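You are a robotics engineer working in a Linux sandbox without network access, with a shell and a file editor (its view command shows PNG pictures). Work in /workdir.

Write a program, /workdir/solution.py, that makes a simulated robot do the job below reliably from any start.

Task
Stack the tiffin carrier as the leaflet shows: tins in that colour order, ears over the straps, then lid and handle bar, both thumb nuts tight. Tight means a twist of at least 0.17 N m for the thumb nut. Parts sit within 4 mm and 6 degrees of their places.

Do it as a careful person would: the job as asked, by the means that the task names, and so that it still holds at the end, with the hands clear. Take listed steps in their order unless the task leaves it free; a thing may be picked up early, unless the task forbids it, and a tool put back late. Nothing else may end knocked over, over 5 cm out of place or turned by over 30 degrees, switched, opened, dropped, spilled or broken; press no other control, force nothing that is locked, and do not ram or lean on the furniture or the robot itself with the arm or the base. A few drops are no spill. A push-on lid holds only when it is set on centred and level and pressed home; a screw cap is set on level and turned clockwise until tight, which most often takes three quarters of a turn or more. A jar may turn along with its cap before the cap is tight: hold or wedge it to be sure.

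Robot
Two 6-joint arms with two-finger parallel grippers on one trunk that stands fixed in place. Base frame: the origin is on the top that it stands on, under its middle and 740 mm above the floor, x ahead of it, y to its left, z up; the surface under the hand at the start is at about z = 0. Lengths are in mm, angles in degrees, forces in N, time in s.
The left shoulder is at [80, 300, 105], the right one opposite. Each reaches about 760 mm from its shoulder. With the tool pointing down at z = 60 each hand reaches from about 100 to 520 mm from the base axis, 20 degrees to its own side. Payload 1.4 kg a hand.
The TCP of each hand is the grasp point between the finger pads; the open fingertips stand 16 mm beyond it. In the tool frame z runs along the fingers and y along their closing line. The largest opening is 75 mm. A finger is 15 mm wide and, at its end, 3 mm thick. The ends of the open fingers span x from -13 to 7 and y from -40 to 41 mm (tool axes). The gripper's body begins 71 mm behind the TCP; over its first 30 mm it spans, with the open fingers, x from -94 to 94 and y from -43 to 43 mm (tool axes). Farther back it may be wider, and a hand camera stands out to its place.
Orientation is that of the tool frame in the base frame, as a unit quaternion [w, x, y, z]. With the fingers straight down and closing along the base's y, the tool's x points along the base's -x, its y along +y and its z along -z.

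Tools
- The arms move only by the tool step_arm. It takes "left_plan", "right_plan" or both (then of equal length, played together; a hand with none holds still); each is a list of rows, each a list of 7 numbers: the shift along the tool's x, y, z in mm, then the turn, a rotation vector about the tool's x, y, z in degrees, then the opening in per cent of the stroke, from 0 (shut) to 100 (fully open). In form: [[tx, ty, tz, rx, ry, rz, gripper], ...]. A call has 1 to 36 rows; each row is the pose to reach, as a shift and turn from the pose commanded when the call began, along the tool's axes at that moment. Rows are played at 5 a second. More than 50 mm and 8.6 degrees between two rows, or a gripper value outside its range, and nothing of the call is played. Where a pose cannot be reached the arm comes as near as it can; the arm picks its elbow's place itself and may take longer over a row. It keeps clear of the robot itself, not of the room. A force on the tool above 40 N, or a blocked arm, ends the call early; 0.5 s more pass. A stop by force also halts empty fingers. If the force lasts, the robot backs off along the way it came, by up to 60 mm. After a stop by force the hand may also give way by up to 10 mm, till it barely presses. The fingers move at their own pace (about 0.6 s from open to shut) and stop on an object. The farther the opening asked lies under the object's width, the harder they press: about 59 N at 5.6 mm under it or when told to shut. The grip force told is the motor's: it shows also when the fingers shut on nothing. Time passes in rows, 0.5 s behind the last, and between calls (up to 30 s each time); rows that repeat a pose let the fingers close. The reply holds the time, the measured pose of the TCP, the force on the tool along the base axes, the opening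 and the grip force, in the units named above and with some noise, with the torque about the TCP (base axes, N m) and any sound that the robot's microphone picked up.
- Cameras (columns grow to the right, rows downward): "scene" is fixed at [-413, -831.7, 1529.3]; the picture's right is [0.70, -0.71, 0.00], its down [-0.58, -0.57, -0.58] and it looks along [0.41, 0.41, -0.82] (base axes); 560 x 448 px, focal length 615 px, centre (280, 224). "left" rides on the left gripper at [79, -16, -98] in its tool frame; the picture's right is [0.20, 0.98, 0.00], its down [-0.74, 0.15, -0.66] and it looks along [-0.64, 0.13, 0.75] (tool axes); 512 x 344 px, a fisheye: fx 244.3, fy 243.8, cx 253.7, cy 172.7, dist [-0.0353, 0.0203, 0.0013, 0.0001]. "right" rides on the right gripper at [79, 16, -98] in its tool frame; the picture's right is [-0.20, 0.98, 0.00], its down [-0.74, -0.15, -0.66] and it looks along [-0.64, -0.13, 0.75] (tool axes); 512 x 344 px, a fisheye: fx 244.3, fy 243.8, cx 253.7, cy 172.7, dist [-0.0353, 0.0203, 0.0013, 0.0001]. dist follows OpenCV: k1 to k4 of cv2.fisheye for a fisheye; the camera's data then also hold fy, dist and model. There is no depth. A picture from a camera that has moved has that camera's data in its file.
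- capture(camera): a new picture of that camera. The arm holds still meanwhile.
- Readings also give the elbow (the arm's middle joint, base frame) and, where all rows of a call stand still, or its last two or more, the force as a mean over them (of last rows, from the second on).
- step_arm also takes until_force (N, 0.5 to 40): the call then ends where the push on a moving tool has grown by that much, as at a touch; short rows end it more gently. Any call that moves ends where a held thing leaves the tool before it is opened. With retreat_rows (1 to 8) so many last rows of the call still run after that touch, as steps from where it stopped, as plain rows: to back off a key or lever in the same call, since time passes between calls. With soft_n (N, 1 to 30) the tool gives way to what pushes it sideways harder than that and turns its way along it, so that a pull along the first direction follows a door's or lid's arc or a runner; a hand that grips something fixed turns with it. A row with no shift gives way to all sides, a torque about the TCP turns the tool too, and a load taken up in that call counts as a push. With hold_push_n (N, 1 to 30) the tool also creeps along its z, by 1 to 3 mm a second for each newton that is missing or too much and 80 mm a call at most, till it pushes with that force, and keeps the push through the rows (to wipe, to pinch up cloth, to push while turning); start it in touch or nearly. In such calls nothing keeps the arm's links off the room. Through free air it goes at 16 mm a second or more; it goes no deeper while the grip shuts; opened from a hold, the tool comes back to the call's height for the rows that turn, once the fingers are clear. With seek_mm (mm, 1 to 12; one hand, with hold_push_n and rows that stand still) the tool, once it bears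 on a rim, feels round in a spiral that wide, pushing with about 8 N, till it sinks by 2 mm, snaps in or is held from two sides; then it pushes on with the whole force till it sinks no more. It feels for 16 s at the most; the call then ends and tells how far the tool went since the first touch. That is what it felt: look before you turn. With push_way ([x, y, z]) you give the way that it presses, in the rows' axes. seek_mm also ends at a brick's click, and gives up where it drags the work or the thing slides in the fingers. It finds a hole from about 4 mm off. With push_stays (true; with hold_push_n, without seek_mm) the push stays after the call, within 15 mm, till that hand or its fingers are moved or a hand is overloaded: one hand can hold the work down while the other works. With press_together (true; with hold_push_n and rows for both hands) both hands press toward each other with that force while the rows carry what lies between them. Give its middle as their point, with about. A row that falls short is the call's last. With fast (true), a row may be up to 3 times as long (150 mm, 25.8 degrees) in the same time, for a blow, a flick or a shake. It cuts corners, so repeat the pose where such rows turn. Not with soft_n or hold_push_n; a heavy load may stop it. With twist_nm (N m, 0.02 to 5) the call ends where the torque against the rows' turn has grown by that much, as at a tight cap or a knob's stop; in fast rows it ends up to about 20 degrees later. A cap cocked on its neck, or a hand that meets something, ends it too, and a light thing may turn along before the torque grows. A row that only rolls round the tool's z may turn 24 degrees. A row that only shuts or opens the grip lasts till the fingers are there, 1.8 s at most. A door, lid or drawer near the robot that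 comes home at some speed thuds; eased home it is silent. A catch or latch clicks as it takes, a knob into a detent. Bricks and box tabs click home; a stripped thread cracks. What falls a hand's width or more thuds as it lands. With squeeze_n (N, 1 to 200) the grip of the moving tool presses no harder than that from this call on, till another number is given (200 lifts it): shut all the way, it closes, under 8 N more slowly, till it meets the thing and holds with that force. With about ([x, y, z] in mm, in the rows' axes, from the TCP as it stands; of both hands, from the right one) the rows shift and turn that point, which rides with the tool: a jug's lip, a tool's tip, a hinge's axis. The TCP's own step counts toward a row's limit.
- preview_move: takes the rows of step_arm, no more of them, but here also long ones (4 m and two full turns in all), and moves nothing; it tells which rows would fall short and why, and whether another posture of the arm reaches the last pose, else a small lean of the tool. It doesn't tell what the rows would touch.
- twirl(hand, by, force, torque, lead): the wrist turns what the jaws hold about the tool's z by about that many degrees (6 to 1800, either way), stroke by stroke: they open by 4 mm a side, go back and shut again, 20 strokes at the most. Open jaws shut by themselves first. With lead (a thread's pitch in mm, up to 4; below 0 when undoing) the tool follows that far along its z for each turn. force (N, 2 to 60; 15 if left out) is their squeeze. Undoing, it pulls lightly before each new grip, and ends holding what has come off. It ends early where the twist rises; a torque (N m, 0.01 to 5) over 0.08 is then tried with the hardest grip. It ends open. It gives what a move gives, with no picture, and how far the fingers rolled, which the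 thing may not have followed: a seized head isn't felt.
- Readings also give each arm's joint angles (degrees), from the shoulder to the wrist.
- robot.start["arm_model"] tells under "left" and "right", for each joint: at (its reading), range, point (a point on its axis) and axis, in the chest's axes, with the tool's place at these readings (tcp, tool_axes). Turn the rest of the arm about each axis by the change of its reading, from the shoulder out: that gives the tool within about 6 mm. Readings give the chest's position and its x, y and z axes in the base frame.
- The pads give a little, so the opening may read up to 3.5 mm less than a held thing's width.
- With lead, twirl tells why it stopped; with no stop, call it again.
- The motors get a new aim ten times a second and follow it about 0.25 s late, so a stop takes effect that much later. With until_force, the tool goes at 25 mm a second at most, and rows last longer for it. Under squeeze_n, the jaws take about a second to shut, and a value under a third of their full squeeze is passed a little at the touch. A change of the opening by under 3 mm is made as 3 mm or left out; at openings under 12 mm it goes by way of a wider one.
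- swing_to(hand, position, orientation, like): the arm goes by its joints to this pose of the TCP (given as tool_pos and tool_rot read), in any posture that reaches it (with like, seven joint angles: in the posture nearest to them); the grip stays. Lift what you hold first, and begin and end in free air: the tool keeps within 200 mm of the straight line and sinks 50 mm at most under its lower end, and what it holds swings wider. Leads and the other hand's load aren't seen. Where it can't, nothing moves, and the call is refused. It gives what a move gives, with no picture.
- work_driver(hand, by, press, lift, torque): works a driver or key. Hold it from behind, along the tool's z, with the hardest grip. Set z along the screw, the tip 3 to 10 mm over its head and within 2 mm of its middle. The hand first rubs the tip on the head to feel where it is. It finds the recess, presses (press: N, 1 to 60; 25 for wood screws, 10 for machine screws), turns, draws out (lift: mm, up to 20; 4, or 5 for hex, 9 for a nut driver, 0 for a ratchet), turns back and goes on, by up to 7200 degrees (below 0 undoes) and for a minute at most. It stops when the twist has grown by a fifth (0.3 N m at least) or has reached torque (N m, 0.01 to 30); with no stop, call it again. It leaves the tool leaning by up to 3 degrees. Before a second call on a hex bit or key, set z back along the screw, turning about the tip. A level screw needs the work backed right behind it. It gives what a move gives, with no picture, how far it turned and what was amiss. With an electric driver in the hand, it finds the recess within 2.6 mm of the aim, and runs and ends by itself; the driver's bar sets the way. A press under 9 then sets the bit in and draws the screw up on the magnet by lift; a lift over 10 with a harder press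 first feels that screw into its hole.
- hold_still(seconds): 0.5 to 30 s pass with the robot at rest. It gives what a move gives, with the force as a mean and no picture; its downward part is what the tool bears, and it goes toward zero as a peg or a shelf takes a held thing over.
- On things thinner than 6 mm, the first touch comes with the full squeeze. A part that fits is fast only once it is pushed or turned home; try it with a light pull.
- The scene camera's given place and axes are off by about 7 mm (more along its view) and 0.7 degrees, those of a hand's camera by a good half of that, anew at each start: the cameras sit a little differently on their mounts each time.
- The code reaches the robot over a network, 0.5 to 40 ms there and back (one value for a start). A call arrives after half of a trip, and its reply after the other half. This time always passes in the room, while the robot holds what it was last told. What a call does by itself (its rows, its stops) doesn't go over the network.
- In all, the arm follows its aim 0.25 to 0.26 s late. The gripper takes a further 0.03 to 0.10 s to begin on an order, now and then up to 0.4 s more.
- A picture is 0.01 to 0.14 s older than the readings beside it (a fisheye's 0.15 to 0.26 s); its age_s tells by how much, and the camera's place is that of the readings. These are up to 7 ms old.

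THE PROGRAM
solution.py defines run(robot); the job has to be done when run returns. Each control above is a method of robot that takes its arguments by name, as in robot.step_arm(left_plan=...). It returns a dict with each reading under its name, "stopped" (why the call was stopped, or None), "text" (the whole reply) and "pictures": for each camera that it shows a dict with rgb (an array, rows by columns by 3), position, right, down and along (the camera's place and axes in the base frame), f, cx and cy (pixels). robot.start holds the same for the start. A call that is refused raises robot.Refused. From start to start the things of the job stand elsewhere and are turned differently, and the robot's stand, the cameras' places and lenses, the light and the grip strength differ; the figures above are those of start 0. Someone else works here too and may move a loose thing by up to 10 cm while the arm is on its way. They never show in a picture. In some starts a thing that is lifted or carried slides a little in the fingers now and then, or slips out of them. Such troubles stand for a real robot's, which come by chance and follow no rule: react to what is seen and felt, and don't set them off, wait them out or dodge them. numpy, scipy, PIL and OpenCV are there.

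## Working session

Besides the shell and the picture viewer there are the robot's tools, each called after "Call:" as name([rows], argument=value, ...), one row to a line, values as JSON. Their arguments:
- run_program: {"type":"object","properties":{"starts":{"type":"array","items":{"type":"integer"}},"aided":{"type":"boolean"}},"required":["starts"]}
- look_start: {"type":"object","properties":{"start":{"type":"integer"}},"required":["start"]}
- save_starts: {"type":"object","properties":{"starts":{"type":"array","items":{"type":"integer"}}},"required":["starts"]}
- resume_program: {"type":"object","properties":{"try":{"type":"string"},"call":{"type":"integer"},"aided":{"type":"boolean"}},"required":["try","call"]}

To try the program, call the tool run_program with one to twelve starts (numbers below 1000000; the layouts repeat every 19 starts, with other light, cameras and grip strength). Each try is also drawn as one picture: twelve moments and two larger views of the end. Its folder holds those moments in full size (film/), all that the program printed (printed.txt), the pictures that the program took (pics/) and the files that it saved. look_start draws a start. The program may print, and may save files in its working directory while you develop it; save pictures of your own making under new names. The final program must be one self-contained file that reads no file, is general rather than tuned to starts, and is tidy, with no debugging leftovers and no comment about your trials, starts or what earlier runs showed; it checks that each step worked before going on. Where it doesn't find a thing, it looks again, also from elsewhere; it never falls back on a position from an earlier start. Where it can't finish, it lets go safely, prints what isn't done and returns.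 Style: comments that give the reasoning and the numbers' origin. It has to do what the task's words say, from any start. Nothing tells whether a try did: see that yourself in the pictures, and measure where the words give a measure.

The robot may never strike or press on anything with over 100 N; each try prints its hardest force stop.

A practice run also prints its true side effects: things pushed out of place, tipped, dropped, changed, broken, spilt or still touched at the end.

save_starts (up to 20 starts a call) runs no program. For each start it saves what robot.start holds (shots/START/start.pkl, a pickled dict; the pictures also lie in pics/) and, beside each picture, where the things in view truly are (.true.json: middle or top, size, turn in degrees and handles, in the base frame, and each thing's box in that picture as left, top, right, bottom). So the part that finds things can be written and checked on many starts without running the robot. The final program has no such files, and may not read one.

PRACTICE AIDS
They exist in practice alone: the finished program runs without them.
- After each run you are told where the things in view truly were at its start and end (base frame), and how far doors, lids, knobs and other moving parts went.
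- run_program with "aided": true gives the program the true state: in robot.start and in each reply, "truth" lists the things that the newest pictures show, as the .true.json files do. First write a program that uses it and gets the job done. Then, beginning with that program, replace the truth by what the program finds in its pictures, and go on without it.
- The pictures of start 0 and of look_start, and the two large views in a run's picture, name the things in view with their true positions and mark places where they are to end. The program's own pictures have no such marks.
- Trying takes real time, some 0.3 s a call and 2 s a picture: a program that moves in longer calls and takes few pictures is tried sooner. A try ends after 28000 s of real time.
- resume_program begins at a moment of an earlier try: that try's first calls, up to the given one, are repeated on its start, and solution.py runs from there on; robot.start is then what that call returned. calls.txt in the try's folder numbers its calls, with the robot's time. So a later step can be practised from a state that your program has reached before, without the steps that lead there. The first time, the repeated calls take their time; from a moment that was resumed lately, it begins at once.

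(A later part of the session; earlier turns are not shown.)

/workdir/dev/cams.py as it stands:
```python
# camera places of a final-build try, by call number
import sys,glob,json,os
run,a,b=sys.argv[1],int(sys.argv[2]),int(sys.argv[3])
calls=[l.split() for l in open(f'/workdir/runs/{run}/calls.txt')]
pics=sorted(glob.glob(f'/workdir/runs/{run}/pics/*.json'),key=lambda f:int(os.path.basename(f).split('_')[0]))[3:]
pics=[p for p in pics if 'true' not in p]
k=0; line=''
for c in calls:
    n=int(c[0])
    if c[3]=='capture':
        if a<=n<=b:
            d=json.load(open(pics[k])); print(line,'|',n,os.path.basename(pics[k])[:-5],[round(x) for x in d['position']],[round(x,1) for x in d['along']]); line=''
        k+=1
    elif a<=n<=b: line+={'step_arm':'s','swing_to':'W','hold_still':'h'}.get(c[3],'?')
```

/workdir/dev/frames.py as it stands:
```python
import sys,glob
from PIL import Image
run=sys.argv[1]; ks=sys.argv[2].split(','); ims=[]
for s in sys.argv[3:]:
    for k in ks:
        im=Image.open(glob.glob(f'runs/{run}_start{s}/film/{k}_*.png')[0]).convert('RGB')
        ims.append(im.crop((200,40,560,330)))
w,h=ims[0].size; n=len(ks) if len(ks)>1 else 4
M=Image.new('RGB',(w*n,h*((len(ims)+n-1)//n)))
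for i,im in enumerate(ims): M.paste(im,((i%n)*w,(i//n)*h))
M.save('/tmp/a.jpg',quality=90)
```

Call:
run_program(starts=[212,213,214,215,216,217,218,219,220,221,222,223])

```text
start 212: the program ran to its end; ended at 1298 s after 902 calls; force stops 0; side effects: none; picture: runs/037_start212/film.png
truly, at the start (base frame, mm): tiffin carrier frame middle [404.0, -134.0, 86.0], turned -159.0 degrees; tiffin tin middle [410.0, -384.0, 31.0], turned 92.0 degrees; tiffin tin middle [251.0, 63.0, 31.0], turned -180.0 degrees; tiffin tin middle [411.0, 49.0, 31.0], turned -91.0 degrees; tiffin lid middle [232.0, -312.0, 22.0], turned 95.0 degrees; handle bar middle [339.0, 166.0, 30.0], turned -1.0 degrees; thumb nut middle [364.0, 258.0, 11.0], turned -27.0 degrees; thumb nut middle [430.0, 207.0, 15.0], turned -3.0 degrees; parts board middle [346.0, -338.0, 4.0], turned -90.0 degrees; parts board middle [338.0, 111.0, 4.0], turned -91.0 degrees; face towel middle [451.0, -558.0, 24.0], its own corners [[440.0, -492.0, 18.0], [481.0, -569.0, 3.0], [481.0, -497.0, 22.0], [351.0, -653.0, 4.0]], 24% lying open; tiffin carrier leaflet middle [626.0, -95.0, 133.0], turned -90.0 degrees
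truly, at the end (base frame, mm): tiffin carrier frame middle [404.0, -132.0, 86.0], turned -167.0 degrees; tiffin tin middle [404.0, -132.0, 31.0], turned -167.0 degrees; tiffin tin middle [404.0, -132.0, 72.0], turned -166.0 degrees; tiffin tin middle [403.0, -132.0, 113.0], turned -167.0 degrees; tiffin lid middle [402.0, -132.0, 143.0], turned 147.0 degrees; handle bar middle [403.0, -132.0, 179.0], turned 14.0 degrees; thumb nut middle [337.0, -148.0, 170.0], turned 121.0 degrees; thumb nut middle [470.0, -116.0, 170.0], turned -156.0 degrees; parts board middle [346.0, -338.0, 4.0], turned -90.0 degrees; face towel middle [451.0, -558.0, 24.0], its own corners [[440.0, -492.0, 18.0], [481.0, -569.0, 3.0], [481.0, -497.0, 22.0], [351.0, -653.0, 4.0]], 24% lying open; parts board middle [338.0, 111.0, 4.0], turned -91.0 degrees; gift napkin middle [461.0, -728.0, 18.0], its own corners [[406.0, -804.0, 25.0], [506.0, -769.0, 2.0], [506.0, -770.0, 20.0], [362.0, -724.0, 5.0]], 22% lying open
The tiffin carrier is stacked and both thumb nuts are tight.

start 213: the program ran to its end; ended at 1408 s after 974 calls; force stops 0; side effects: none; picture: runs/037_start213/film.png
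truly, at the start (base frame, mm): tiffin carrier frame middle [308.0, -139.0, 86.0], turned -14.0 degrees; tiffin tin middle [431.0, -347.0, 31.0], turned -96.0 degrees; tiffin tin middle [242.0, 62.0, 31.0], turned -91.0 degrees; tiffin tin middle [392.0, 60.0, 31.0], turned -91.0 degrees; tiffin lid middle [251.0, -359.0, 22.0], turned -41.0 degrees; handle bar middle [405.0, 250.0, 30.0], turned 84.0 degrees; thumb nut middle [317.0, 275.0, 12.0], turned -174.0 degrees; thumb nut middle [327.0, 199.0, 15.0], turned 72.0 degrees; parts board middle [357.0, -340.0, 4.0], turned -96.0 degrees; parts board middle [317.0, 121.0, 4.0], turned -91.0 degrees; tiffin carrier leaflet middle [634.0, -167.0, 133.0], turned -91.0 degrees; face towel middle [451.0, -558.0, 24.0], its own corners [[440.0, -492.0, 18.0], [481.0, -569.0, 3.0], [481.0, -497.0, 22.0], [351.0, -653.0, 4.0]], 24% lying open; ribbon spool middle [667.0, 485.0, 15.0], turned 90.0 degrees
truly, at the end (base frame, mm): tiffin carrier frame middle [305.0, -138.0, 86.0], turned -18.0 degrees; tiffin tin middle [305.0, -138.0, 31.0], turned -18.0 degrees; tiffin tin middle [305.0, -138.0, 72.0], turned 163.0 degrees; tiffin tin middle [304.0, -138.0, 113.0], turned 162.0 degrees; tiffin lid middle [303.0, -138.0, 143.0], turned 16.0 degrees; handle bar middle [306.0, -137.0, 179.0], turned 162.0 degrees; thumb nut middle [239.0, -117.0, 170.0], turned -88.0 degrees; thumb nut middle [370.0, -159.0, 170.0], turned -18.0 degrees; parts board middle [357.0, -340.0, 4.0], turned -96.0 degrees; face towel middle [451.0, -558.0, 24.0], its own corners [[440.0, -492.0, 18.0], [481.0, -569.0, 3.0], [481.0, -497.0, 22.0], [351.0, -653.0, 4.0]], 24% lying open; parts board middle [317.0, 121.0, 4.0], turned -91.0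 degrees; gift napkin middle [461.0, -728.0, 18.0], its own corners [[406.0, -804.0, 25.0], [506.0, -769.0, 2.0], [506.0, -770.0, 20.0], [362.0, -724.0, 5.0]], 22% lying open
Setback: a move of the right arm fell short (stopped in row 5 (right hand): the held thing left the tool; the commanded pose is now the measured one).
The tiffin carrier is stacked and both thumb nuts are tight.

start 214: the program ran to its end; ended at 1292 s after 924 calls; force stops 0; side effects: none; picture: runs/037_start214/film.png
truly, at the start (base frame, mm): tiffin carrier frame middle [328.0, -185.0, 86.0], turned -84.0 degrees; tiffin tin middle [375.0, -442.0, 31.0], turned -178.0 degrees; tiffin tin middle [191.0, 10.0, 31.0], turned 175.0 degrees; tiffin tin middle [377.0, 0.0, 31.0], turned -90.0 degrees; tiffin lid middle [183.0, -400.0, 22.0], turned 4.0 degrees; handle bar middle [257.0, 216.0, 29.0], turned -87.0 degrees; thumb nut middle [326.0, 163.0, 15.0], turned 128.0 degrees; thumb nut middle [423.0, 143.0, 15.0], turned -22.0 degrees; tiffin carrier leaflet middle [575.0, -213.0, 133.0], turned -92.0 degrees; parts board middle [296.0, -415.0, 4.0], turned -89.0 degrees; parts board middle [302.0, 60.0, 4.0], turned -90.0 degrees; ribbon spool middle [617.0, 435.0, 15.0], turned 90.0 degrees; face towel middle [401.0, -608.0, 24.0], its own corners [[390.0, -542.0, 18.0], [431.0, -619.0, 3.0], [431.0, -547.0, 22.0], [301.0, -703.0, 4.0]], 24% lying open
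truly, at the end (base frame, mm): tiffin carrier frame middle [328.0, -189.0, 86.0], turned -93.0 degrees; tiffin tin middle [328.0, -189.0, 31.0], turned -93.0 degrees; tiffin tin middle [328.0, -188.0, 72.0], turned 87.0 degrees; tiffin tin middle [328.0, -189.0, 113.0], turned -93.0 degrees; tiffin lid middle [329.0, -188.0, 143.0], turned 79.0 degrees; handle bar middle [328.0, -189.0, 179.0], turned -93.0 degrees; thumb nut middle [331.0, -120.0, 170.0], turned 105.0 degrees; thumb nut middle [324.0, -257.0, 170.0], turned -70.0 degrees; parts board middle [296.0, -415.0, 4.0], turned -89.0 degrees; face towel middle [401.0, -608.0, 24.0], its own corners [[390.0, -542.0, 18.0], [431.0, -619.0, 3.0], [431.0, -547.0, 22.0], [301.0, -703.0, 4.0]], 24% lying open; ribbon spool middle [617.0, 435.0, 15.0], turned 90.0 degrees; parts board middle [302.0, 60.0, 4.0], turned -90.0 degrees; gift napkin middle [411.0, -778.0, 18.0], its own corners [[356.0, -854.0, 25.0], [456.0, -819.0, 2.0], [456.0, -820.0, 20.0], [312.0, -774.0, 5.0]], 22% lying open
The tiffin carrier is stacked and both thumb nuts are tight.

start 215: the program ran to its end; ended at 1277 s after 888 calls; force stops 0; side effects: none; picture: runs/037_start215/film.png
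truly, at the start (base frame, mm): tiffin carrier frame middle [295.0, -204.0, 86.0], turned -80.0 degrees; tiffin tin middle [393.0, -406.0, 31.0], turned -90.0 degrees; tiffin tin middle [232.0, 3.0, 31.0], turned -88.0 degrees; tiffin tin middle [377.0, -9.0, 31.0], turned 88.0 degrees; tiffin lid middle [187.0, -431.0, 22.0], turned 56.0 degrees; handle bar middle [267.0, 122.0, 30.0], turned 4.0 degrees; thumb nut middle [409.0, 179.0, 15.0], turned -96.0 degrees; thumb nut middle [308.0, 214.0, 11.0], turned -64.0 degrees; parts board middle [318.0, -407.0, 4.0], turned -90.0 degrees; tiffin carrier leaflet middle [577.0, -195.0, 133.0], turned -90.0 degrees; parts board middle [304.0, 66.0, 4.0], turned -88.0 degrees; ribbon spool middle [617.0, 435.0, 15.0], turned 90.0 degrees; face towel middle [401.0, -608.0, 24.0], its own corners [[390.0, -542.0, 18.0], [431.0, -619.0, 3.0], [431.0, -547.0, 22.0], [301.0, -703.0, 4.0]], 24% lying open
truly, at the end (base frame, mm): tiffin carrier frame middle [298.0, -208.0, 86.0], turned -88.0 degrees; tiffin tin middle [298.0, -208.0, 31.0], turned -88.0 degrees; tiffin tin middle [298.0, -209.0, 72.0], turned -88.0 degrees; tiffin tin middle [298.0, -208.0, 113.0], turned 92.0 degrees; tiffin lid middle [297.0, -209.0, 143.0], turned 65.0 degrees; handle bar middle [298.0, -208.0, 179.0], turned -88.0 degrees; thumb nut middle [300.0, -276.0, 170.0], turned -149.0 degrees; thumb nut middle [295.0, -139.0, 170.0], turned 91.0 degrees; parts board middle [318.0, -407.0, 4.0], turned -90.0 degrees; face towel middle [401.0, -608.0, 24.0], its own corners [[390.0, -542.0, 18.0], [431.0, -619.0, 3.0], [431.0, -547.0, 22.0], [301.0, -703.0, 4.0]], 24% lying open; ribbon spool middle [617.0, 435.0, 15.0], turned 90.0 degrees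; parts board middle [304.0, 66.0, 4.0], turned -88.0 degrees; gift napkin middle [411.0, -778.0, 18.0], its own corners [[356.0, -854.0, 25.0], [456.0, -819.0, 2.0], [456.0, -820.0, 20.0], [312.0, -774.0, 5.0]], 22% lying open
Setback: a move of the right arm fell short (stopped in row 5 (right hand): the held thing left the tool; the commanded pose is now the measured one).
The tiffin carrier is stacked and both thumb nuts are tight.

start 216: the program ran to its end; ended at 1363 s after 897 calls; force stops 0; side effects: none; picture: runs/037_start216/film.png
truly, at the start (base frame, mm): tiffin carrier frame middle [413.0, -200.0, 86.0], turned 6.0 degrees; tiffin tin middle [400.0, -440.0, 31.0], turned 14.0 degrees; tiffin tin middle [253.0, 5.0, 31.0], turned -93.0 degrees; tiffin tin middle [403.0, -3.0, 31.0], turned -93.0 degrees; tiffin lid middle [223.0, -422.0, 22.0], turned 21.0 degrees; handle bar middle [335.0, 116.0, 30.0], turned -3.0 degrees; thumb nut middle [468.0, 201.0, 11.0], turned -140.0 degrees; thumb nut middle [489.0, 115.0, 10.0], turned -88.0 degrees; parts board middle [336.0, -385.0, 4.0], turned -85.0 degrees; tiffin carrier leaflet middle [619.0, -196.0, 133.0], turned -88.0 degrees; parts board middle [331.0, 61.0, 4.0], turned -93.0 degrees; ribbon spool middle [667.0, 435.0, 15.0], turned 90.0 degrees; face towel middle [451.0, -608.0, 24.0], its own corners [[440.0, -542.0, 18.0], [481.0, -619.0, 3.0], [481.0, -547.0, 22.0], [351.0, -703.0, 4.0]], 24% lying open
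truly, at the end (base frame, mm): tiffin carrier frame middle [408.0, -200.0, 86.0], turned -2.0 degrees; tiffin tin middle [409.0, -200.0, 31.0], turned -2.0 degrees; tiffin tin middle [409.0, -200.0, 72.0], turned 178.0 degrees; tiffin tin middle [407.0, -201.0, 113.0], turned 178.0 degrees; tiffin lid middle [408.0, -201.0, 143.0], turned 84.0 degrees; handle bar middle [409.0, -201.0, 179.0], turned -2.0 degrees; thumb nut middle [477.0, -202.0, 170.0], turned -10.0 degrees; thumb nut middle [340.0, -198.0, 170.0], turned 177.0 degrees; parts board middle [336.0, -385.0, 4.0], turned -85.0 degrees; face towel middle [451.0, -608.0, 24.0], its own corners [[440.0, -542.0, 18.0], [481.0, -619.0, 3.0], [481.0, -547.0, 22.0], [351.0, -703.0, 4.0]], 24% lying open; parts board middle [331.0, 61.0, 4.0], turned -93.0 degrees
The tiffin carrier is stacked and both thumb nuts are tight.

start 217: the program ran to its end; ended at 1236 s after 809 calls; force stops 0; side effects: none; picture: runs/037_start217/film.png
truly, at the start (base frame, mm): tiffin carrier frame middle [339.0, -55.0, 86.0], turned 7.0 degrees; tiffin tin middle [431.0, -259.0, 31.0], turned 84.0 degrees; tiffin tin middle [271.0, 158.0, 31.0], turned -94.0 degrees; tiffin tin middle [420.0, 148.0, 31.0], turned -94.0 degrees; tiffin lid middle [265.0, -263.0, 22.0], turned -85.0 degrees; handle bar middle [343.0, 291.0, 30.0], turned -165.0 degrees; thumb nut middle [474.0, 293.0, 15.0], turned -139.0 degrees; thumb nut middle [387.0, 359.0, 10.0], turned 24.0 degrees; parts board middle [340.0, -257.0, 4.0], turned -85.0 degrees; parts board middle [350.0, 213.0, 4.0], turned -94.0 degrees; face towel middle [451.0, -458.0, 24.0], its own corners [[440.0, -392.0, 18.0], [481.0, -469.0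, 3.0], [481.0, -397.0, 22.0], [351.0, -553.0, 4.0]], 24% lying open; tiffin carrier leaflet middle [623.0, -82.0, 133.0], turned -91.0 degrees; gift napkin middle [461.0, -628.0, 18.0], its own corners [[406.0, -704.0, 25.0], [506.0, -669.0, 2.0], [506.0, -670.0, 20.0], [362.0, -624.0, 5.0]], 22% lying open; ribbon spool middle [667.0, 585.0, 15.0], turned 90.0 degrees
truly, at the end (base frame, mm): tiffin carrier frame middle [337.0, -55.0, 86.0], turned 3.0 degrees; tiffin tin middle [338.0, -56.0, 31.0], turned 3.0 degrees; tiffin tin middle [338.0, -56.0, 72.0], turned -176.0 degrees; tiffin tin middle [338.0, -56.0, 113.0], turned -176.0 degrees; tiffin lid middle [337.0, -55.0, 143.0], turned -48.0 degrees; handle bar middle [338.0, -56.0, 179.0], turned -177.0 degrees; thumb nut middle [269.0, -59.0, 170.0], turned 60.0 degrees; thumb nut middle [406.0, -51.0, 170.0], turned -154.0 degrees; face towel middle [451.0, -458.0, 24.0], its own corners [[440.0, -392.0, 18.0], [481.0, -469.0, 3.0], [481.0, -397.0, 22.0], [351.0, -553.0, 4.0]], 24% lying open; parts board middle [350.0, 213.0, 4.0], turned -94.0 degrees; gift napkin middle [461.0, -628.0, 18.0], its own corners [[406.0, -704.0, 25.0], [506.0, -669.0, 2.0], [506.0, -670.0, 20.0], [362.0, -624.0, 5.0]], 22% lying open; parts board middle [340.0, -257.0, 4.0], turned -85.0 degrees
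The tiffin carrier is stacked and both thumb nuts are tight.

start 218: the program ran to its end; ended at 1323 s after 925 calls; force stops 0; side effects: none; picture: runs/037_start218/film.png
truly, at the start (base frame, mm): tiffin carrier frame middle [290.0, -67.0, 86.0], turned -3.0 degrees; tiffin tin middle [442.0, -262.0, 31.0], turned -91.0 degrees; tiffin tin middle [277.0, 150.0, 31.0], turned -90.0 degrees; tiffin tin middle [427.0, 150.0, 31.0], turned -90.0 degrees; tiffin lid middle [263.0, -258.0, 22.0], turned 17.0 degrees; handle bar middle [352.0, 265.0, 30.0], turned 0.0 degrees; thumb nut middle [476.0, 306.0, 15.0], turned -108.0 degrees; thumb nut middle [311.0, 349.0, 15.0], turned -176.0 degrees; parts board middle [367.0, -261.0, 4.0], turned -91.0 degrees; parts board middle [352.0, 210.0, 4.0], turned -90.0 degrees; face towel middle [451.0, -458.0, 24.0], its own corners [[440.0, -392.0, 18.0], [481.0, -469.0, 3.0], [481.0, -397.0, 22.0], [351.0, -553.0, 4.0]], 24% lying open; tiffin carrier leaflet middle [627.0, -45.0, 133.0], turned -90.0 degrees; gift napkin middle [461.0, -628.0, 18.0], its own corners [[406.0, -704.0, 25.0], [506.0, -669.0, 2.0], [506.0, -670.0, 20.0], [362.0, -624.0, 5.0]], 22% lying open; ribbon spool middle [667.0, 585.0, 15.0], turned 90.0 degrees
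truly, at the end (base frame, mm): tiffin carrier frame middle [286.0, -69.0, 86.0], turned -8.0 degrees; tiffin tin middle [287.0, -69.0, 31.0], turned -8.0 degrees; tiffin tin middle [287.0, -69.0, 72.0], turned 172.0 degrees; tiffin tin middle [286.0, -70.0, 113.0], turned 172.0 degrees; tiffin lid middle [286.0, -70.0, 143.0], turned 48.0 degrees; handle bar middle [287.0, -69.0, 179.0], turned -8.0 degrees; thumb nut middle [218.0, -60.0, 170.0], turned 130.0 degrees; thumb nut middle [354.0, -79.0, 170.0], turned 36.0 degrees; face towel middle [451.0, -458.0, 24.0], its own corners [[440.0, -392.0, 18.0], [481.0, -469.0, 3.0], [481.0, -397.0, 22.0], [351.0, -553.0, 4.0]], 24% lying open; parts board middle [352.0, 210.0, 4.0], turned -90.0 degrees; gift napkin middle [461.0, -628.0, 18.0], its own corners [[406.0, -704.0, 25.0], [506.0, -669.0, 2.0], [506.0, -670.0, 20.0], [362.0, -624.0, 5.0]], 22% lying open; parts board middle [367.0, -261.0, 4.0], turned -91.0 degrees
Setback: a move of the right arm fell short (out of reach).
The tiffin carrier is stacked and both thumb nuts are tight.

start 219: the program ran to its end; ended at 1284 s after 894 calls; force stops 0; side effects: none; picture: runs/037_start219/film.png
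truly, at the start (base frame, mm): tiffin carrier frame middle [382.0, -47.0, 86.0], turned 27.0 degrees; tiffin tin middle [426.0, -251.0, 31.0], turned -91.0 degrees; tiffin tin middle [236.0, 154.0, 31.0], turned 26.0 degrees; tiffin tin middle [427.0, 150.0, 31.0], turned -90.0 degrees; tiffin lid middle [249.0, -242.0, 22.0], turned 179.0 degrees; handle bar middle [352.0, 265.0, 30.0], turned 0.0 degrees; thumb nut middle [307.0, 322.0, 15.0], turned 90.0 degrees; thumb nut middle [486.0, 317.0, 15.0], turned -117.0 degrees; parts board middle [351.0, -249.0, 4.0], turned -91.0 degrees; parts board middle [352.0, 210.0, 4.0], turned -90.0 degrees; face towel middle [451.0, -458.0, 24.0], its own corners [[440.0, -392.0, 18.0], [481.0, -469.0, 3.0], [481.0, -397.0, 22.0], [351.0, -553.0, 4.0]], 24% lying open; tiffin carrier leaflet middle [631.0, -64.0, 133.0], turned -88.0 degrees; gift napkin middle [461.0, -628.0, 18.0], its own corners [[406.0, -704.0, 25.0], [506.0, -669.0, 2.0], [506.0, -670.0, 20.0], [362.0, -624.0, 5.0]], 22% lying open
truly, at the end (base frame, mm): tiffin carrier frame middle [382.0, -47.0, 86.0], turned 23.0 degrees; tiffin tin middle [383.0, -46.0, 31.0], turned -157.0 degrees; tiffin tin middle [383.0, -47.0, 72.0], turned 23.0 degrees; tiffin tin middle [382.0, -47.0, 113.0], turned -157.0 degrees; tiffin lid middle [381.0, -48.0, 143.0], turned -124.0 degrees; handle bar middle [381.0, -47.0, 179.0], turned 23.0 degrees; thumb nut middle [445.0, -20.0, 170.0], turned -70.0 degrees; thumb nut middle [319.0, -74.0, 170.0], turned -102.0 degrees; parts board middle [352.0, 210.0, 4.0], turned -90.0 degrees; face towel middle [451.0, -458.0, 24.0], its own corners [[440.0, -392.0, 18.0], [481.0, -469.0, 3.0], [481.0, -397.0, 22.0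], [351.0, -553.0, 4.0]], 24% lying open; gift napkin middle [461.0, -628.0, 18.0], its own corners [[406.0, -704.0, 25.0], [506.0, -669.0, 2.0], [506.0, -670.0, 20.0], [362.0, -624.0, 5.0]], 22% lying open; parts board middle [351.0, -249.0, 4.0], turned -91.0 degrees
The tiffin carrier is stacked and both thumb nuts are tight.

start 220: the program ran to its end; ended at 1275 s after 909 calls; force stops 0; side effects: none; picture: runs/037_start220/film.png
truly, at the start (base frame, mm): tiffin carrier frame middle [359.0, -141.0, 86.0], turned 111.0 degrees; tiffin tin middle [386.0, -350.0, 31.0], turned -88.0 degrees; tiffin tin middle [227.0, 50.0, 31.0], turned -90.0 degrees; tiffin tin middle [377.0, 50.0, 31.0], turned -90.0 degrees; tiffin lid middle [223.0, -345.0, 22.0], turned -170.0 degrees; handle bar middle [302.0, 165.0, 30.0], turned 0.0 degrees; thumb nut middle [283.0, 259.0, 9.0], turned -89.0 degrees; thumb nut middle [278.0, 215.0, 15.0], turned -148.0 degrees; parts board middle [311.0, -353.0, 4.0], turned -88.0 degrees; parts board middle [302.0, 110.0, 4.0], turned -90.0 degrees; tiffin carrier leaflet middle [582.0, -120.0, 133.0], turned -89.0 degrees; face towel middle [401.0, -558.0, 24.0], its own corners [[390.0, -492.0, 18.0], [431.0, -569.0, 3.0], [431.0, -497.0, 22.0], [301.0, -653.0, 4.0]], 24% lying open; gift napkin middle [411.0, -728.0, 18.0], its own corners [[356.0, -804.0, 25.0], [456.0, -769.0, 2.0], [456.0, -770.0, 20.0], [312.0, -724.0, 5.0]], 22% lying open
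truly, at the end (base frame, mm): tiffin carrier frame middle [360.0, -138.0, 86.0], turned 107.0 degrees; tiffin tin middle [360.0, -138.0, 31.0], turned -73.0 degrees; tiffin tin middle [360.0, -139.0, 72.0], turned -73.0 degrees; tiffin tin middle [360.0, -139.0, 113.0], turned -74.0 degrees; tiffin lid middle [359.0, -140.0, 143.0], turned -105.0 degrees; handle bar middle [360.0, -138.0, 179.0], turned -73.0 degrees; thumb nut middle [380.0, -203.0, 170.0], turned -129.0 degrees; thumb nut middle [340.0, -72.0, 170.0], turned 102.0 degrees; face towel middle [401.0, -558.0, 24.0], its own corners [[390.0, -492.0, 18.0], [431.0, -569.0, 3.0], [431.0, -497.0, 22.0], [301.0, -653.0, 4.0]], 24% lying open; parts board middle [311.0, -353.0, 4.0], turned -88.0 degrees; parts board middle [302.0, 110.0, 4.0], turned -90.0 degrees; gift napkin middle [411.0, -728.0, 18.0], its own corners [[356.0, -804.0, 25.0], [456.0, -769.0, 2.0], [456.0, -770.0, 20.0], [312.0, -724.0, 5.0]], 22% lying open
The tiffin carrier is stacked and both thumb nuts are tight.

start 221: the program ran to its end; ended at 1417 s after 978 calls; force stops 0; side effects: none; picture: runs/037_start221/film.png
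truly, at the start (base frame, mm): tiffin carrier frame middle [368.0, -53.0, 86.0], turned -1.0 degrees; tiffin tin middle [427.0, -239.0, 31.0], turned -88.0 degrees; tiffin tin middle [273.0, 132.0, 31.0], turned -94.0 degrees; tiffin tin middle [423.0, 122.0, 31.0], turned -94.0 degrees; tiffin lid middle [252.0, -284.0, 22.0], turned 175.0 degrees; handle bar middle [492.0, 291.0, 30.0], turned 130.0 degrees; thumb nut middle [317.0, 284.0, 15.0], turned -173.0 degrees; thumb nut middle [368.0, 323.0, 15.0], turned -149.0 degrees; parts board middle [352.0, -241.0, 4.0], turned -88.0 degrees; parts board middle [352.0, 187.0, 4.0], turned -94.0 degrees; face towel middle [451.0, -458.0, 24.0], its own corners [[440.0, -392.0, 18.0], [481.0, -469.0, 3.0], [481.0, -397.0, 22.0], [351.0, -553.0, 4.0]], 24% lying open; tiffin carrier leaflet middle [623.0, -24.0, 133.0], turned -89.0 degrees; gift napkin middle [461.0, -628.0, 18.0], its own corners [[406.0, -704.0, 25.0], [506.0, -669.0, 2.0], [506.0, -670.0, 20.0], [362.0, -624.0, 5.0]], 22% lying open; ribbon spool middle [677.0, -595.0, 15.0], turned 90.0 degrees
truly, at the end (base frame, mm): tiffin carrier frame middle [364.0, -53.0, 86.0], turned -8.0 degrees; tiffin tin middle [365.0, -53.0, 31.0], turned 172.0 degrees; tiffin tin middle [365.0, -53.0, 72.0], turned 172.0 degrees; tiffin tin middle [365.0, -53.0, 113.0], turned 172.0 degrees; tiffin lid middle [365.0, -53.0, 143.0], turned -139.0 degrees; handle bar middle [364.0, -53.0, 179.0], turned 172.0 degrees; thumb nut middle [432.0, -63.0, 170.0], turned 109.0 degrees; thumb nut middle [297.0, -43.0, 170.0], turned 81.0 degrees; face towel middle [451.0, -458.0, 24.0], its own corners [[440.0, -392.0, 18.0], [481.0, -469.0, 3.0], [481.0, -397.0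, 22.0], [351.0, -553.0, 4.0]], 24% lying open; parts board middle [352.0, 187.0, 4.0], turned -94.0 degrees; gift napkin middle [461.0, -628.0, 18.0], its own corners [[406.0, -704.0, 25.0], [506.0, -669.0, 2.0], [506.0, -670.0, 20.0], [362.0, -624.0, 5.0]], 22% lying open; parts board middle [352.0, -241.0, 4.0], turned -88.0 degrees
The tiffin carrier is stacked and both thumb nuts are tight.

start 222: the program ran to its end; ended at 1269 s after 844 calls; force stops 0; side effects: none; picture: runs/037_start222/film.png
truly, at the start (base frame, mm): tiffin carrier frame middle [318.0, -148.0, 86.0], turned 22.0 degrees; tiffin tin middle [391.0, -351.0, 31.0], turned -89.0 degrees; tiffin tin middle [175.0, 76.0, 31.0], turned 173.0 degrees; tiffin tin middle [355.0, 64.0, 31.0], turned -95.0 degrees; tiffin lid middle [194.0, -352.0, 22.0], turned -168.0 degrees; handle bar middle [290.0, 185.0, 30.0], turned -5.0 degrees; thumb nut middle [335.0, 223.0, 15.0], turned 131.0 degrees; thumb nut middle [398.0, 274.0, 12.0], turned 180.0 degrees; parts board middle [316.0, -352.0, 4.0], turned -89.0 degrees; tiffin carrier leaflet middle [583.0, -166.0, 133.0], turned -89.0 degrees; parts board middle [285.0, 131.0, 4.0], turned -95.0 degrees; face towel middle [401.0, -558.0, 24.0], its own corners [[390.0, -492.0, 18.0], [431.0, -569.0, 3.0], [431.0, -497.0, 22.0], [301.0, -653.0, 4.0]], 24% lying open; ribbon spool middle [617.0, 485.0, 15.0], turned 90.0 degrees; gift napkin middle [411.0, -728.0, 18.0], its own corners [[356.0, -804.0, 25.0], [456.0, -769.0, 2.0], [456.0, -770.0, 20.0], [312.0, -724.0, 5.0]], 22% lying open
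truly, at the end (base frame, mm): tiffin carrier frame middle [317.0, -147.0, 86.0], turned 15.0 degrees; tiffin tin middle [317.0, -147.0, 31.0], turned 15.0 degrees; tiffin tin middle [317.0, -146.0, 72.0], turned -165.0 degrees; tiffin tin middle [317.0, -147.0, 113.0], turned -165.0 degrees; tiffin lid middle [316.0, -146.0, 143.0], turned -93.0 degrees; handle bar middle [317.0, -146.0, 179.0], turned 15.0 degrees; thumb nut middle [383.0, -129.0, 170.0], turned 13.0 degrees; thumb nut middle [251.0, -164.0, 170.0], turned -111.0 degrees; face towel middle [401.0, -558.0, 24.0], its own corners [[390.0, -492.0, 18.0], [431.0, -569.0, 3.0], [431.0, -497.0, 22.0], [301.0, -653.0, 4.0]], 24% lying open; parts board middle [316.0, -352.0, 4.0], turned -89.0 degrees; parts board middle [285.0, 131.0, 4.0], turned -95.0 degrees; gift napkin middle [411.0, -728.0, 18.0], its own corners [[356.0, -804.0, 25.0], [456.0, -769.0, 2.0], [456.0, -770.0, 20.0], [312.0, -724.0, 5.0]], 22% lying open; ribbon spool middle [617.0, 485.0, 15.0], turned 90.0 degrees
The tiffin carrier is stacked and both thumb nuts are tight.

start 223: the program ran to its end; ended at 1415 s after 1001 calls; force stops 0; side effects: none; picture: runs/037_start223/film.png
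truly, at the start (base frame, mm): tiffin carrier frame middle [382.0, -67.0, 86.0], turned -91.0 degrees; tiffin tin middle [420.0, -255.0, 31.0], turned -90.0 degrees; tiffin tin middle [245.0, 167.0, 31.0], turned -96.0 degrees; tiffin tin middle [394.0, 151.0, 31.0], turned -96.0 degrees; tiffin lid middle [259.0, -265.0, 22.0], turned 18.0 degrees; handle bar middle [407.0, 265.0, 30.0], turned 177.0 degrees; thumb nut middle [309.0, 376.0, 12.0], turned -2.0 degrees; thumb nut middle [430.0, 328.0, 15.0], turned 78.0 degrees; parts board middle [345.0, -254.0, 4.0], turned -90.0 degrees; parts board middle [326.0, 219.0, 4.0], turned -96.0 degrees; face towel middle [451.0, -458.0, 24.0], its own corners [[440.0, -392.0, 18.0], [481.0, -469.0, 3.0], [481.0, -397.0, 22.0], [351.0, -553.0, 4.0]], 24% lying open; tiffin carrier leaflet middle [611.0, -38.0, 133.0], turned -91.0 degrees; gift napkin middle [461.0, -628.0, 18.0], its own corners [[406.0, -704.0, 25.0], [506.0, -669.0, 2.0], [506.0, -670.0, 20.0], [362.0, -624.0, 5.0]], 22% lying open; ribbon spool middle [667.0, 585.0, 15.0], turned 90.0 degrees; ribbon spool middle [677.0, -595.0, 15.0], turned 90.0 degrees
truly, at the end (base frame, mm): tiffin carrier frame middle [382.0, -63.0, 86.0], turned -95.0 degrees; tiffin tin middle [382.0, -62.0, 31.0], turned -95.0 degrees; tiffin tin middle [382.0, -63.0, 72.0], turned -95.0 degrees; tiffin tin middle [382.0, -62.0, 113.0], turned -95.0 degrees; tiffin lid middle [384.0, -63.0, 143.0], turned 5.0 degrees; handle bar middle [382.0, -64.0, 179.0], turned 85.0 degrees; thumb nut middle [388.0, 5.0, 170.0], turned 59.0 degrees; thumb nut middle [376.0, -131.0, 170.0], turned -33.0 degrees; face towel middle [451.0, -458.0, 24.0], its own corners [[440.0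, -392.0, 18.0], [481.0, -469.0, 3.0], [481.0, -397.0, 22.0], [351.0, -553.0, 4.0]], 24% lying open; parts board middle [326.0, 219.0, 4.0], turned -96.0 degrees; parts board middle [344.0, -254.0, 4.0], turned -90.0 degrees; gift napkin middle [461.0, -628.0, 18.0], its own corners [[406.0, -704.0, 25.0], [506.0, -669.0, 2.0], [506.0, -670.0, 20.0], [362.0, -624.0, 5.0]], 22% lying open
Setback: a move of the right arm fell short (stopped in row 6 (right hand): the held thing left the tool; the commanded pose is now the measured one).
Setback: a move of the right arm fell short (stopped in row 6 (right hand): the held thing left the tool; the commanded pose is now the measured one).
The tiffin carrier is stacked and both thumb nuts are tight.
```

```bash
cd /workdir; rm -f /tmp/a.jpg; python3 dev/frames.py 037 11 212 213 214 215 216 217 218 219 220 221 222 223
```

```text
(no output)
```

View /tmp/a.jpg

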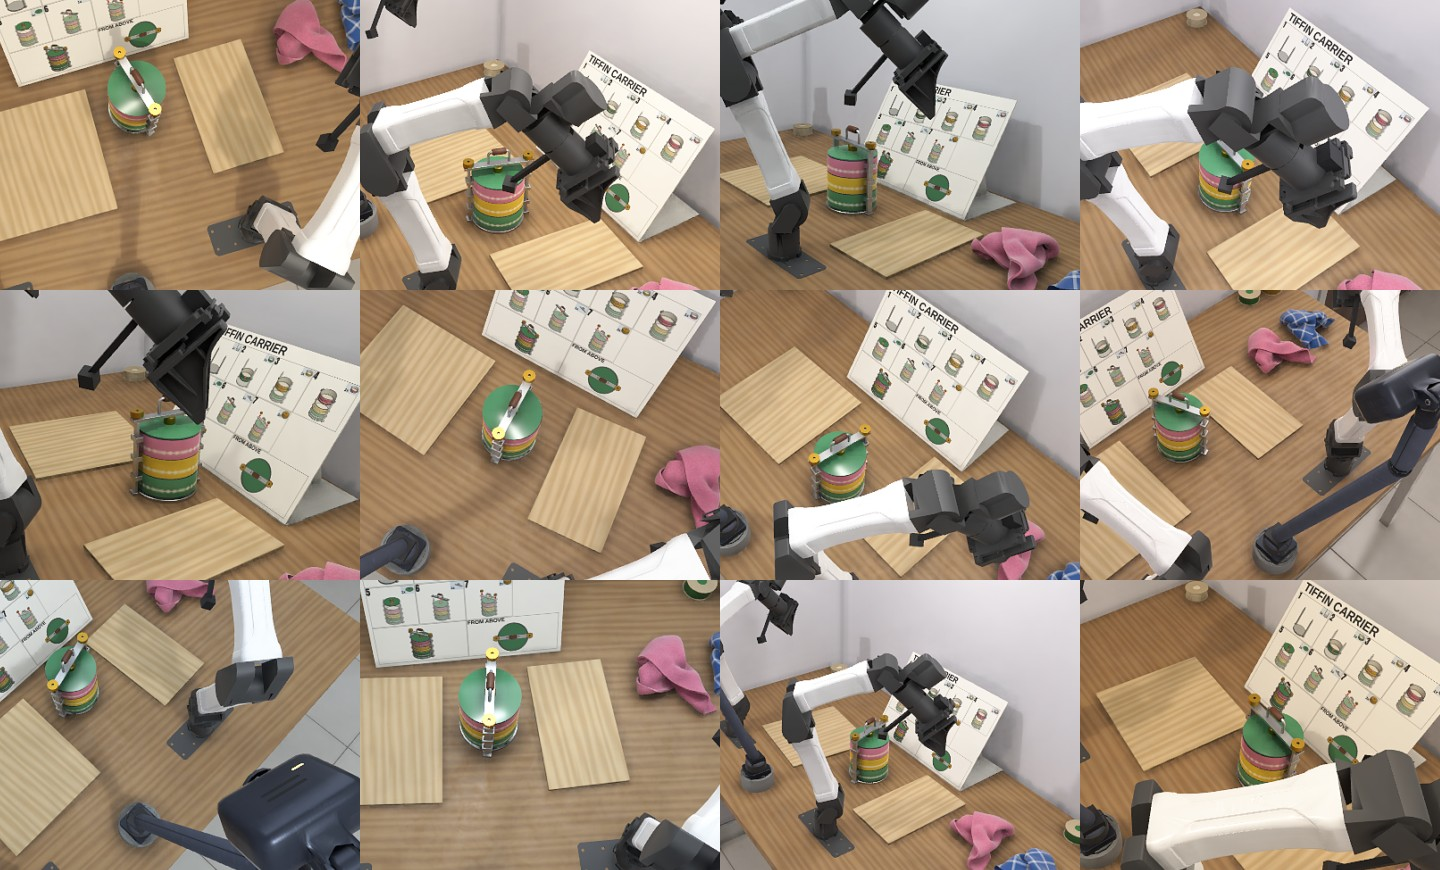

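```bash
cd /workdir && grep swing_to runs/037_start218/calls.txt; python3 dev/cams.py 037_start218 1 925 | grep -B4 -A3 "W" | tail -n +5 | cut -c1-100 | head -40; cmp solution.py runs/037_start218/solution.py && cmp solution.py dev/final036.py && echo "solution.py is the tested file"
```

```text
1 0.8 s swing_to
3 4.4 s swing_to
508 712.8 s swing_to
514 723.2 s swing_to
707 1077.8 s swing_to
713 1088.6 s swing_to
726 1110.7 s swing_to
729 1120.1 s swing_to
--
ssssh | 486 535_right [378, -193, 229] [-0.1, 0.9, -0.3]
ssssh | 492 541_right [378, -191, 228] [-0.1, 0.9, -0.3]
ssssh | 498 547_right [379, -192, 228] [-0.1, 0.9, -0.3]
ssssh | 504 554_right [378, -192, 227] [-0.1, 0.9, -0.3]
sssWsh | 511 561_right [378, -191, 227] [-0.1, 0.9, -0.3]
ssWsh | 517 567_left [385, 229, 139] [0.7, 0.5, -0.4]
sh | 520 570_left [291, 295, 146] [0.9, 0.1, -0.5]
ssh | 524 575_left [305, 283, 137] [0.9, 0.1, -0.5]
ssssh | 530 581_left [303, 280, 134] [0.9, 0.1, -0.5]
--
ssssh | 685 742_right [273, -162, 248] [-0.4, 0.8, -0.4]
ssssh | 691 748_right [273, -161, 248] [-0.4, 0.8, -0.4]
ssssh | 697 754_right [273, -162, 248] [-0.4, 0.8, -0.4]
ssssh | 703 761_right [272, -161, 247] [-0.4, 0.8, -0.4]
sssWsh | 710 768_right [273, -162, 246] [-0.4, 0.8, -0.4]
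ssWsh | 716 774_left [327, 71, 266] [-0.3, -0.8, -0.5]
sssh | 721 779_right [361, -197, 274] [-0.1, 1.0, -0.3]
shhsWssWssh | 733 792_left [272, 29, 238] [-0.0, -1.0, -0.3]
sssssssssssssssh | 750 809_right [360, -194, 275] [-0.1, 1.0, -0.3]
sssssssssssssssssssh | 771 830_right [377, -186, 233] [-0.1, 0.9, -0.3]
sssssssssssssssssssh | 792 852_right [376, -188, 232] [-0.1, 0.9, -0.3]
solution.py is the tested file
```

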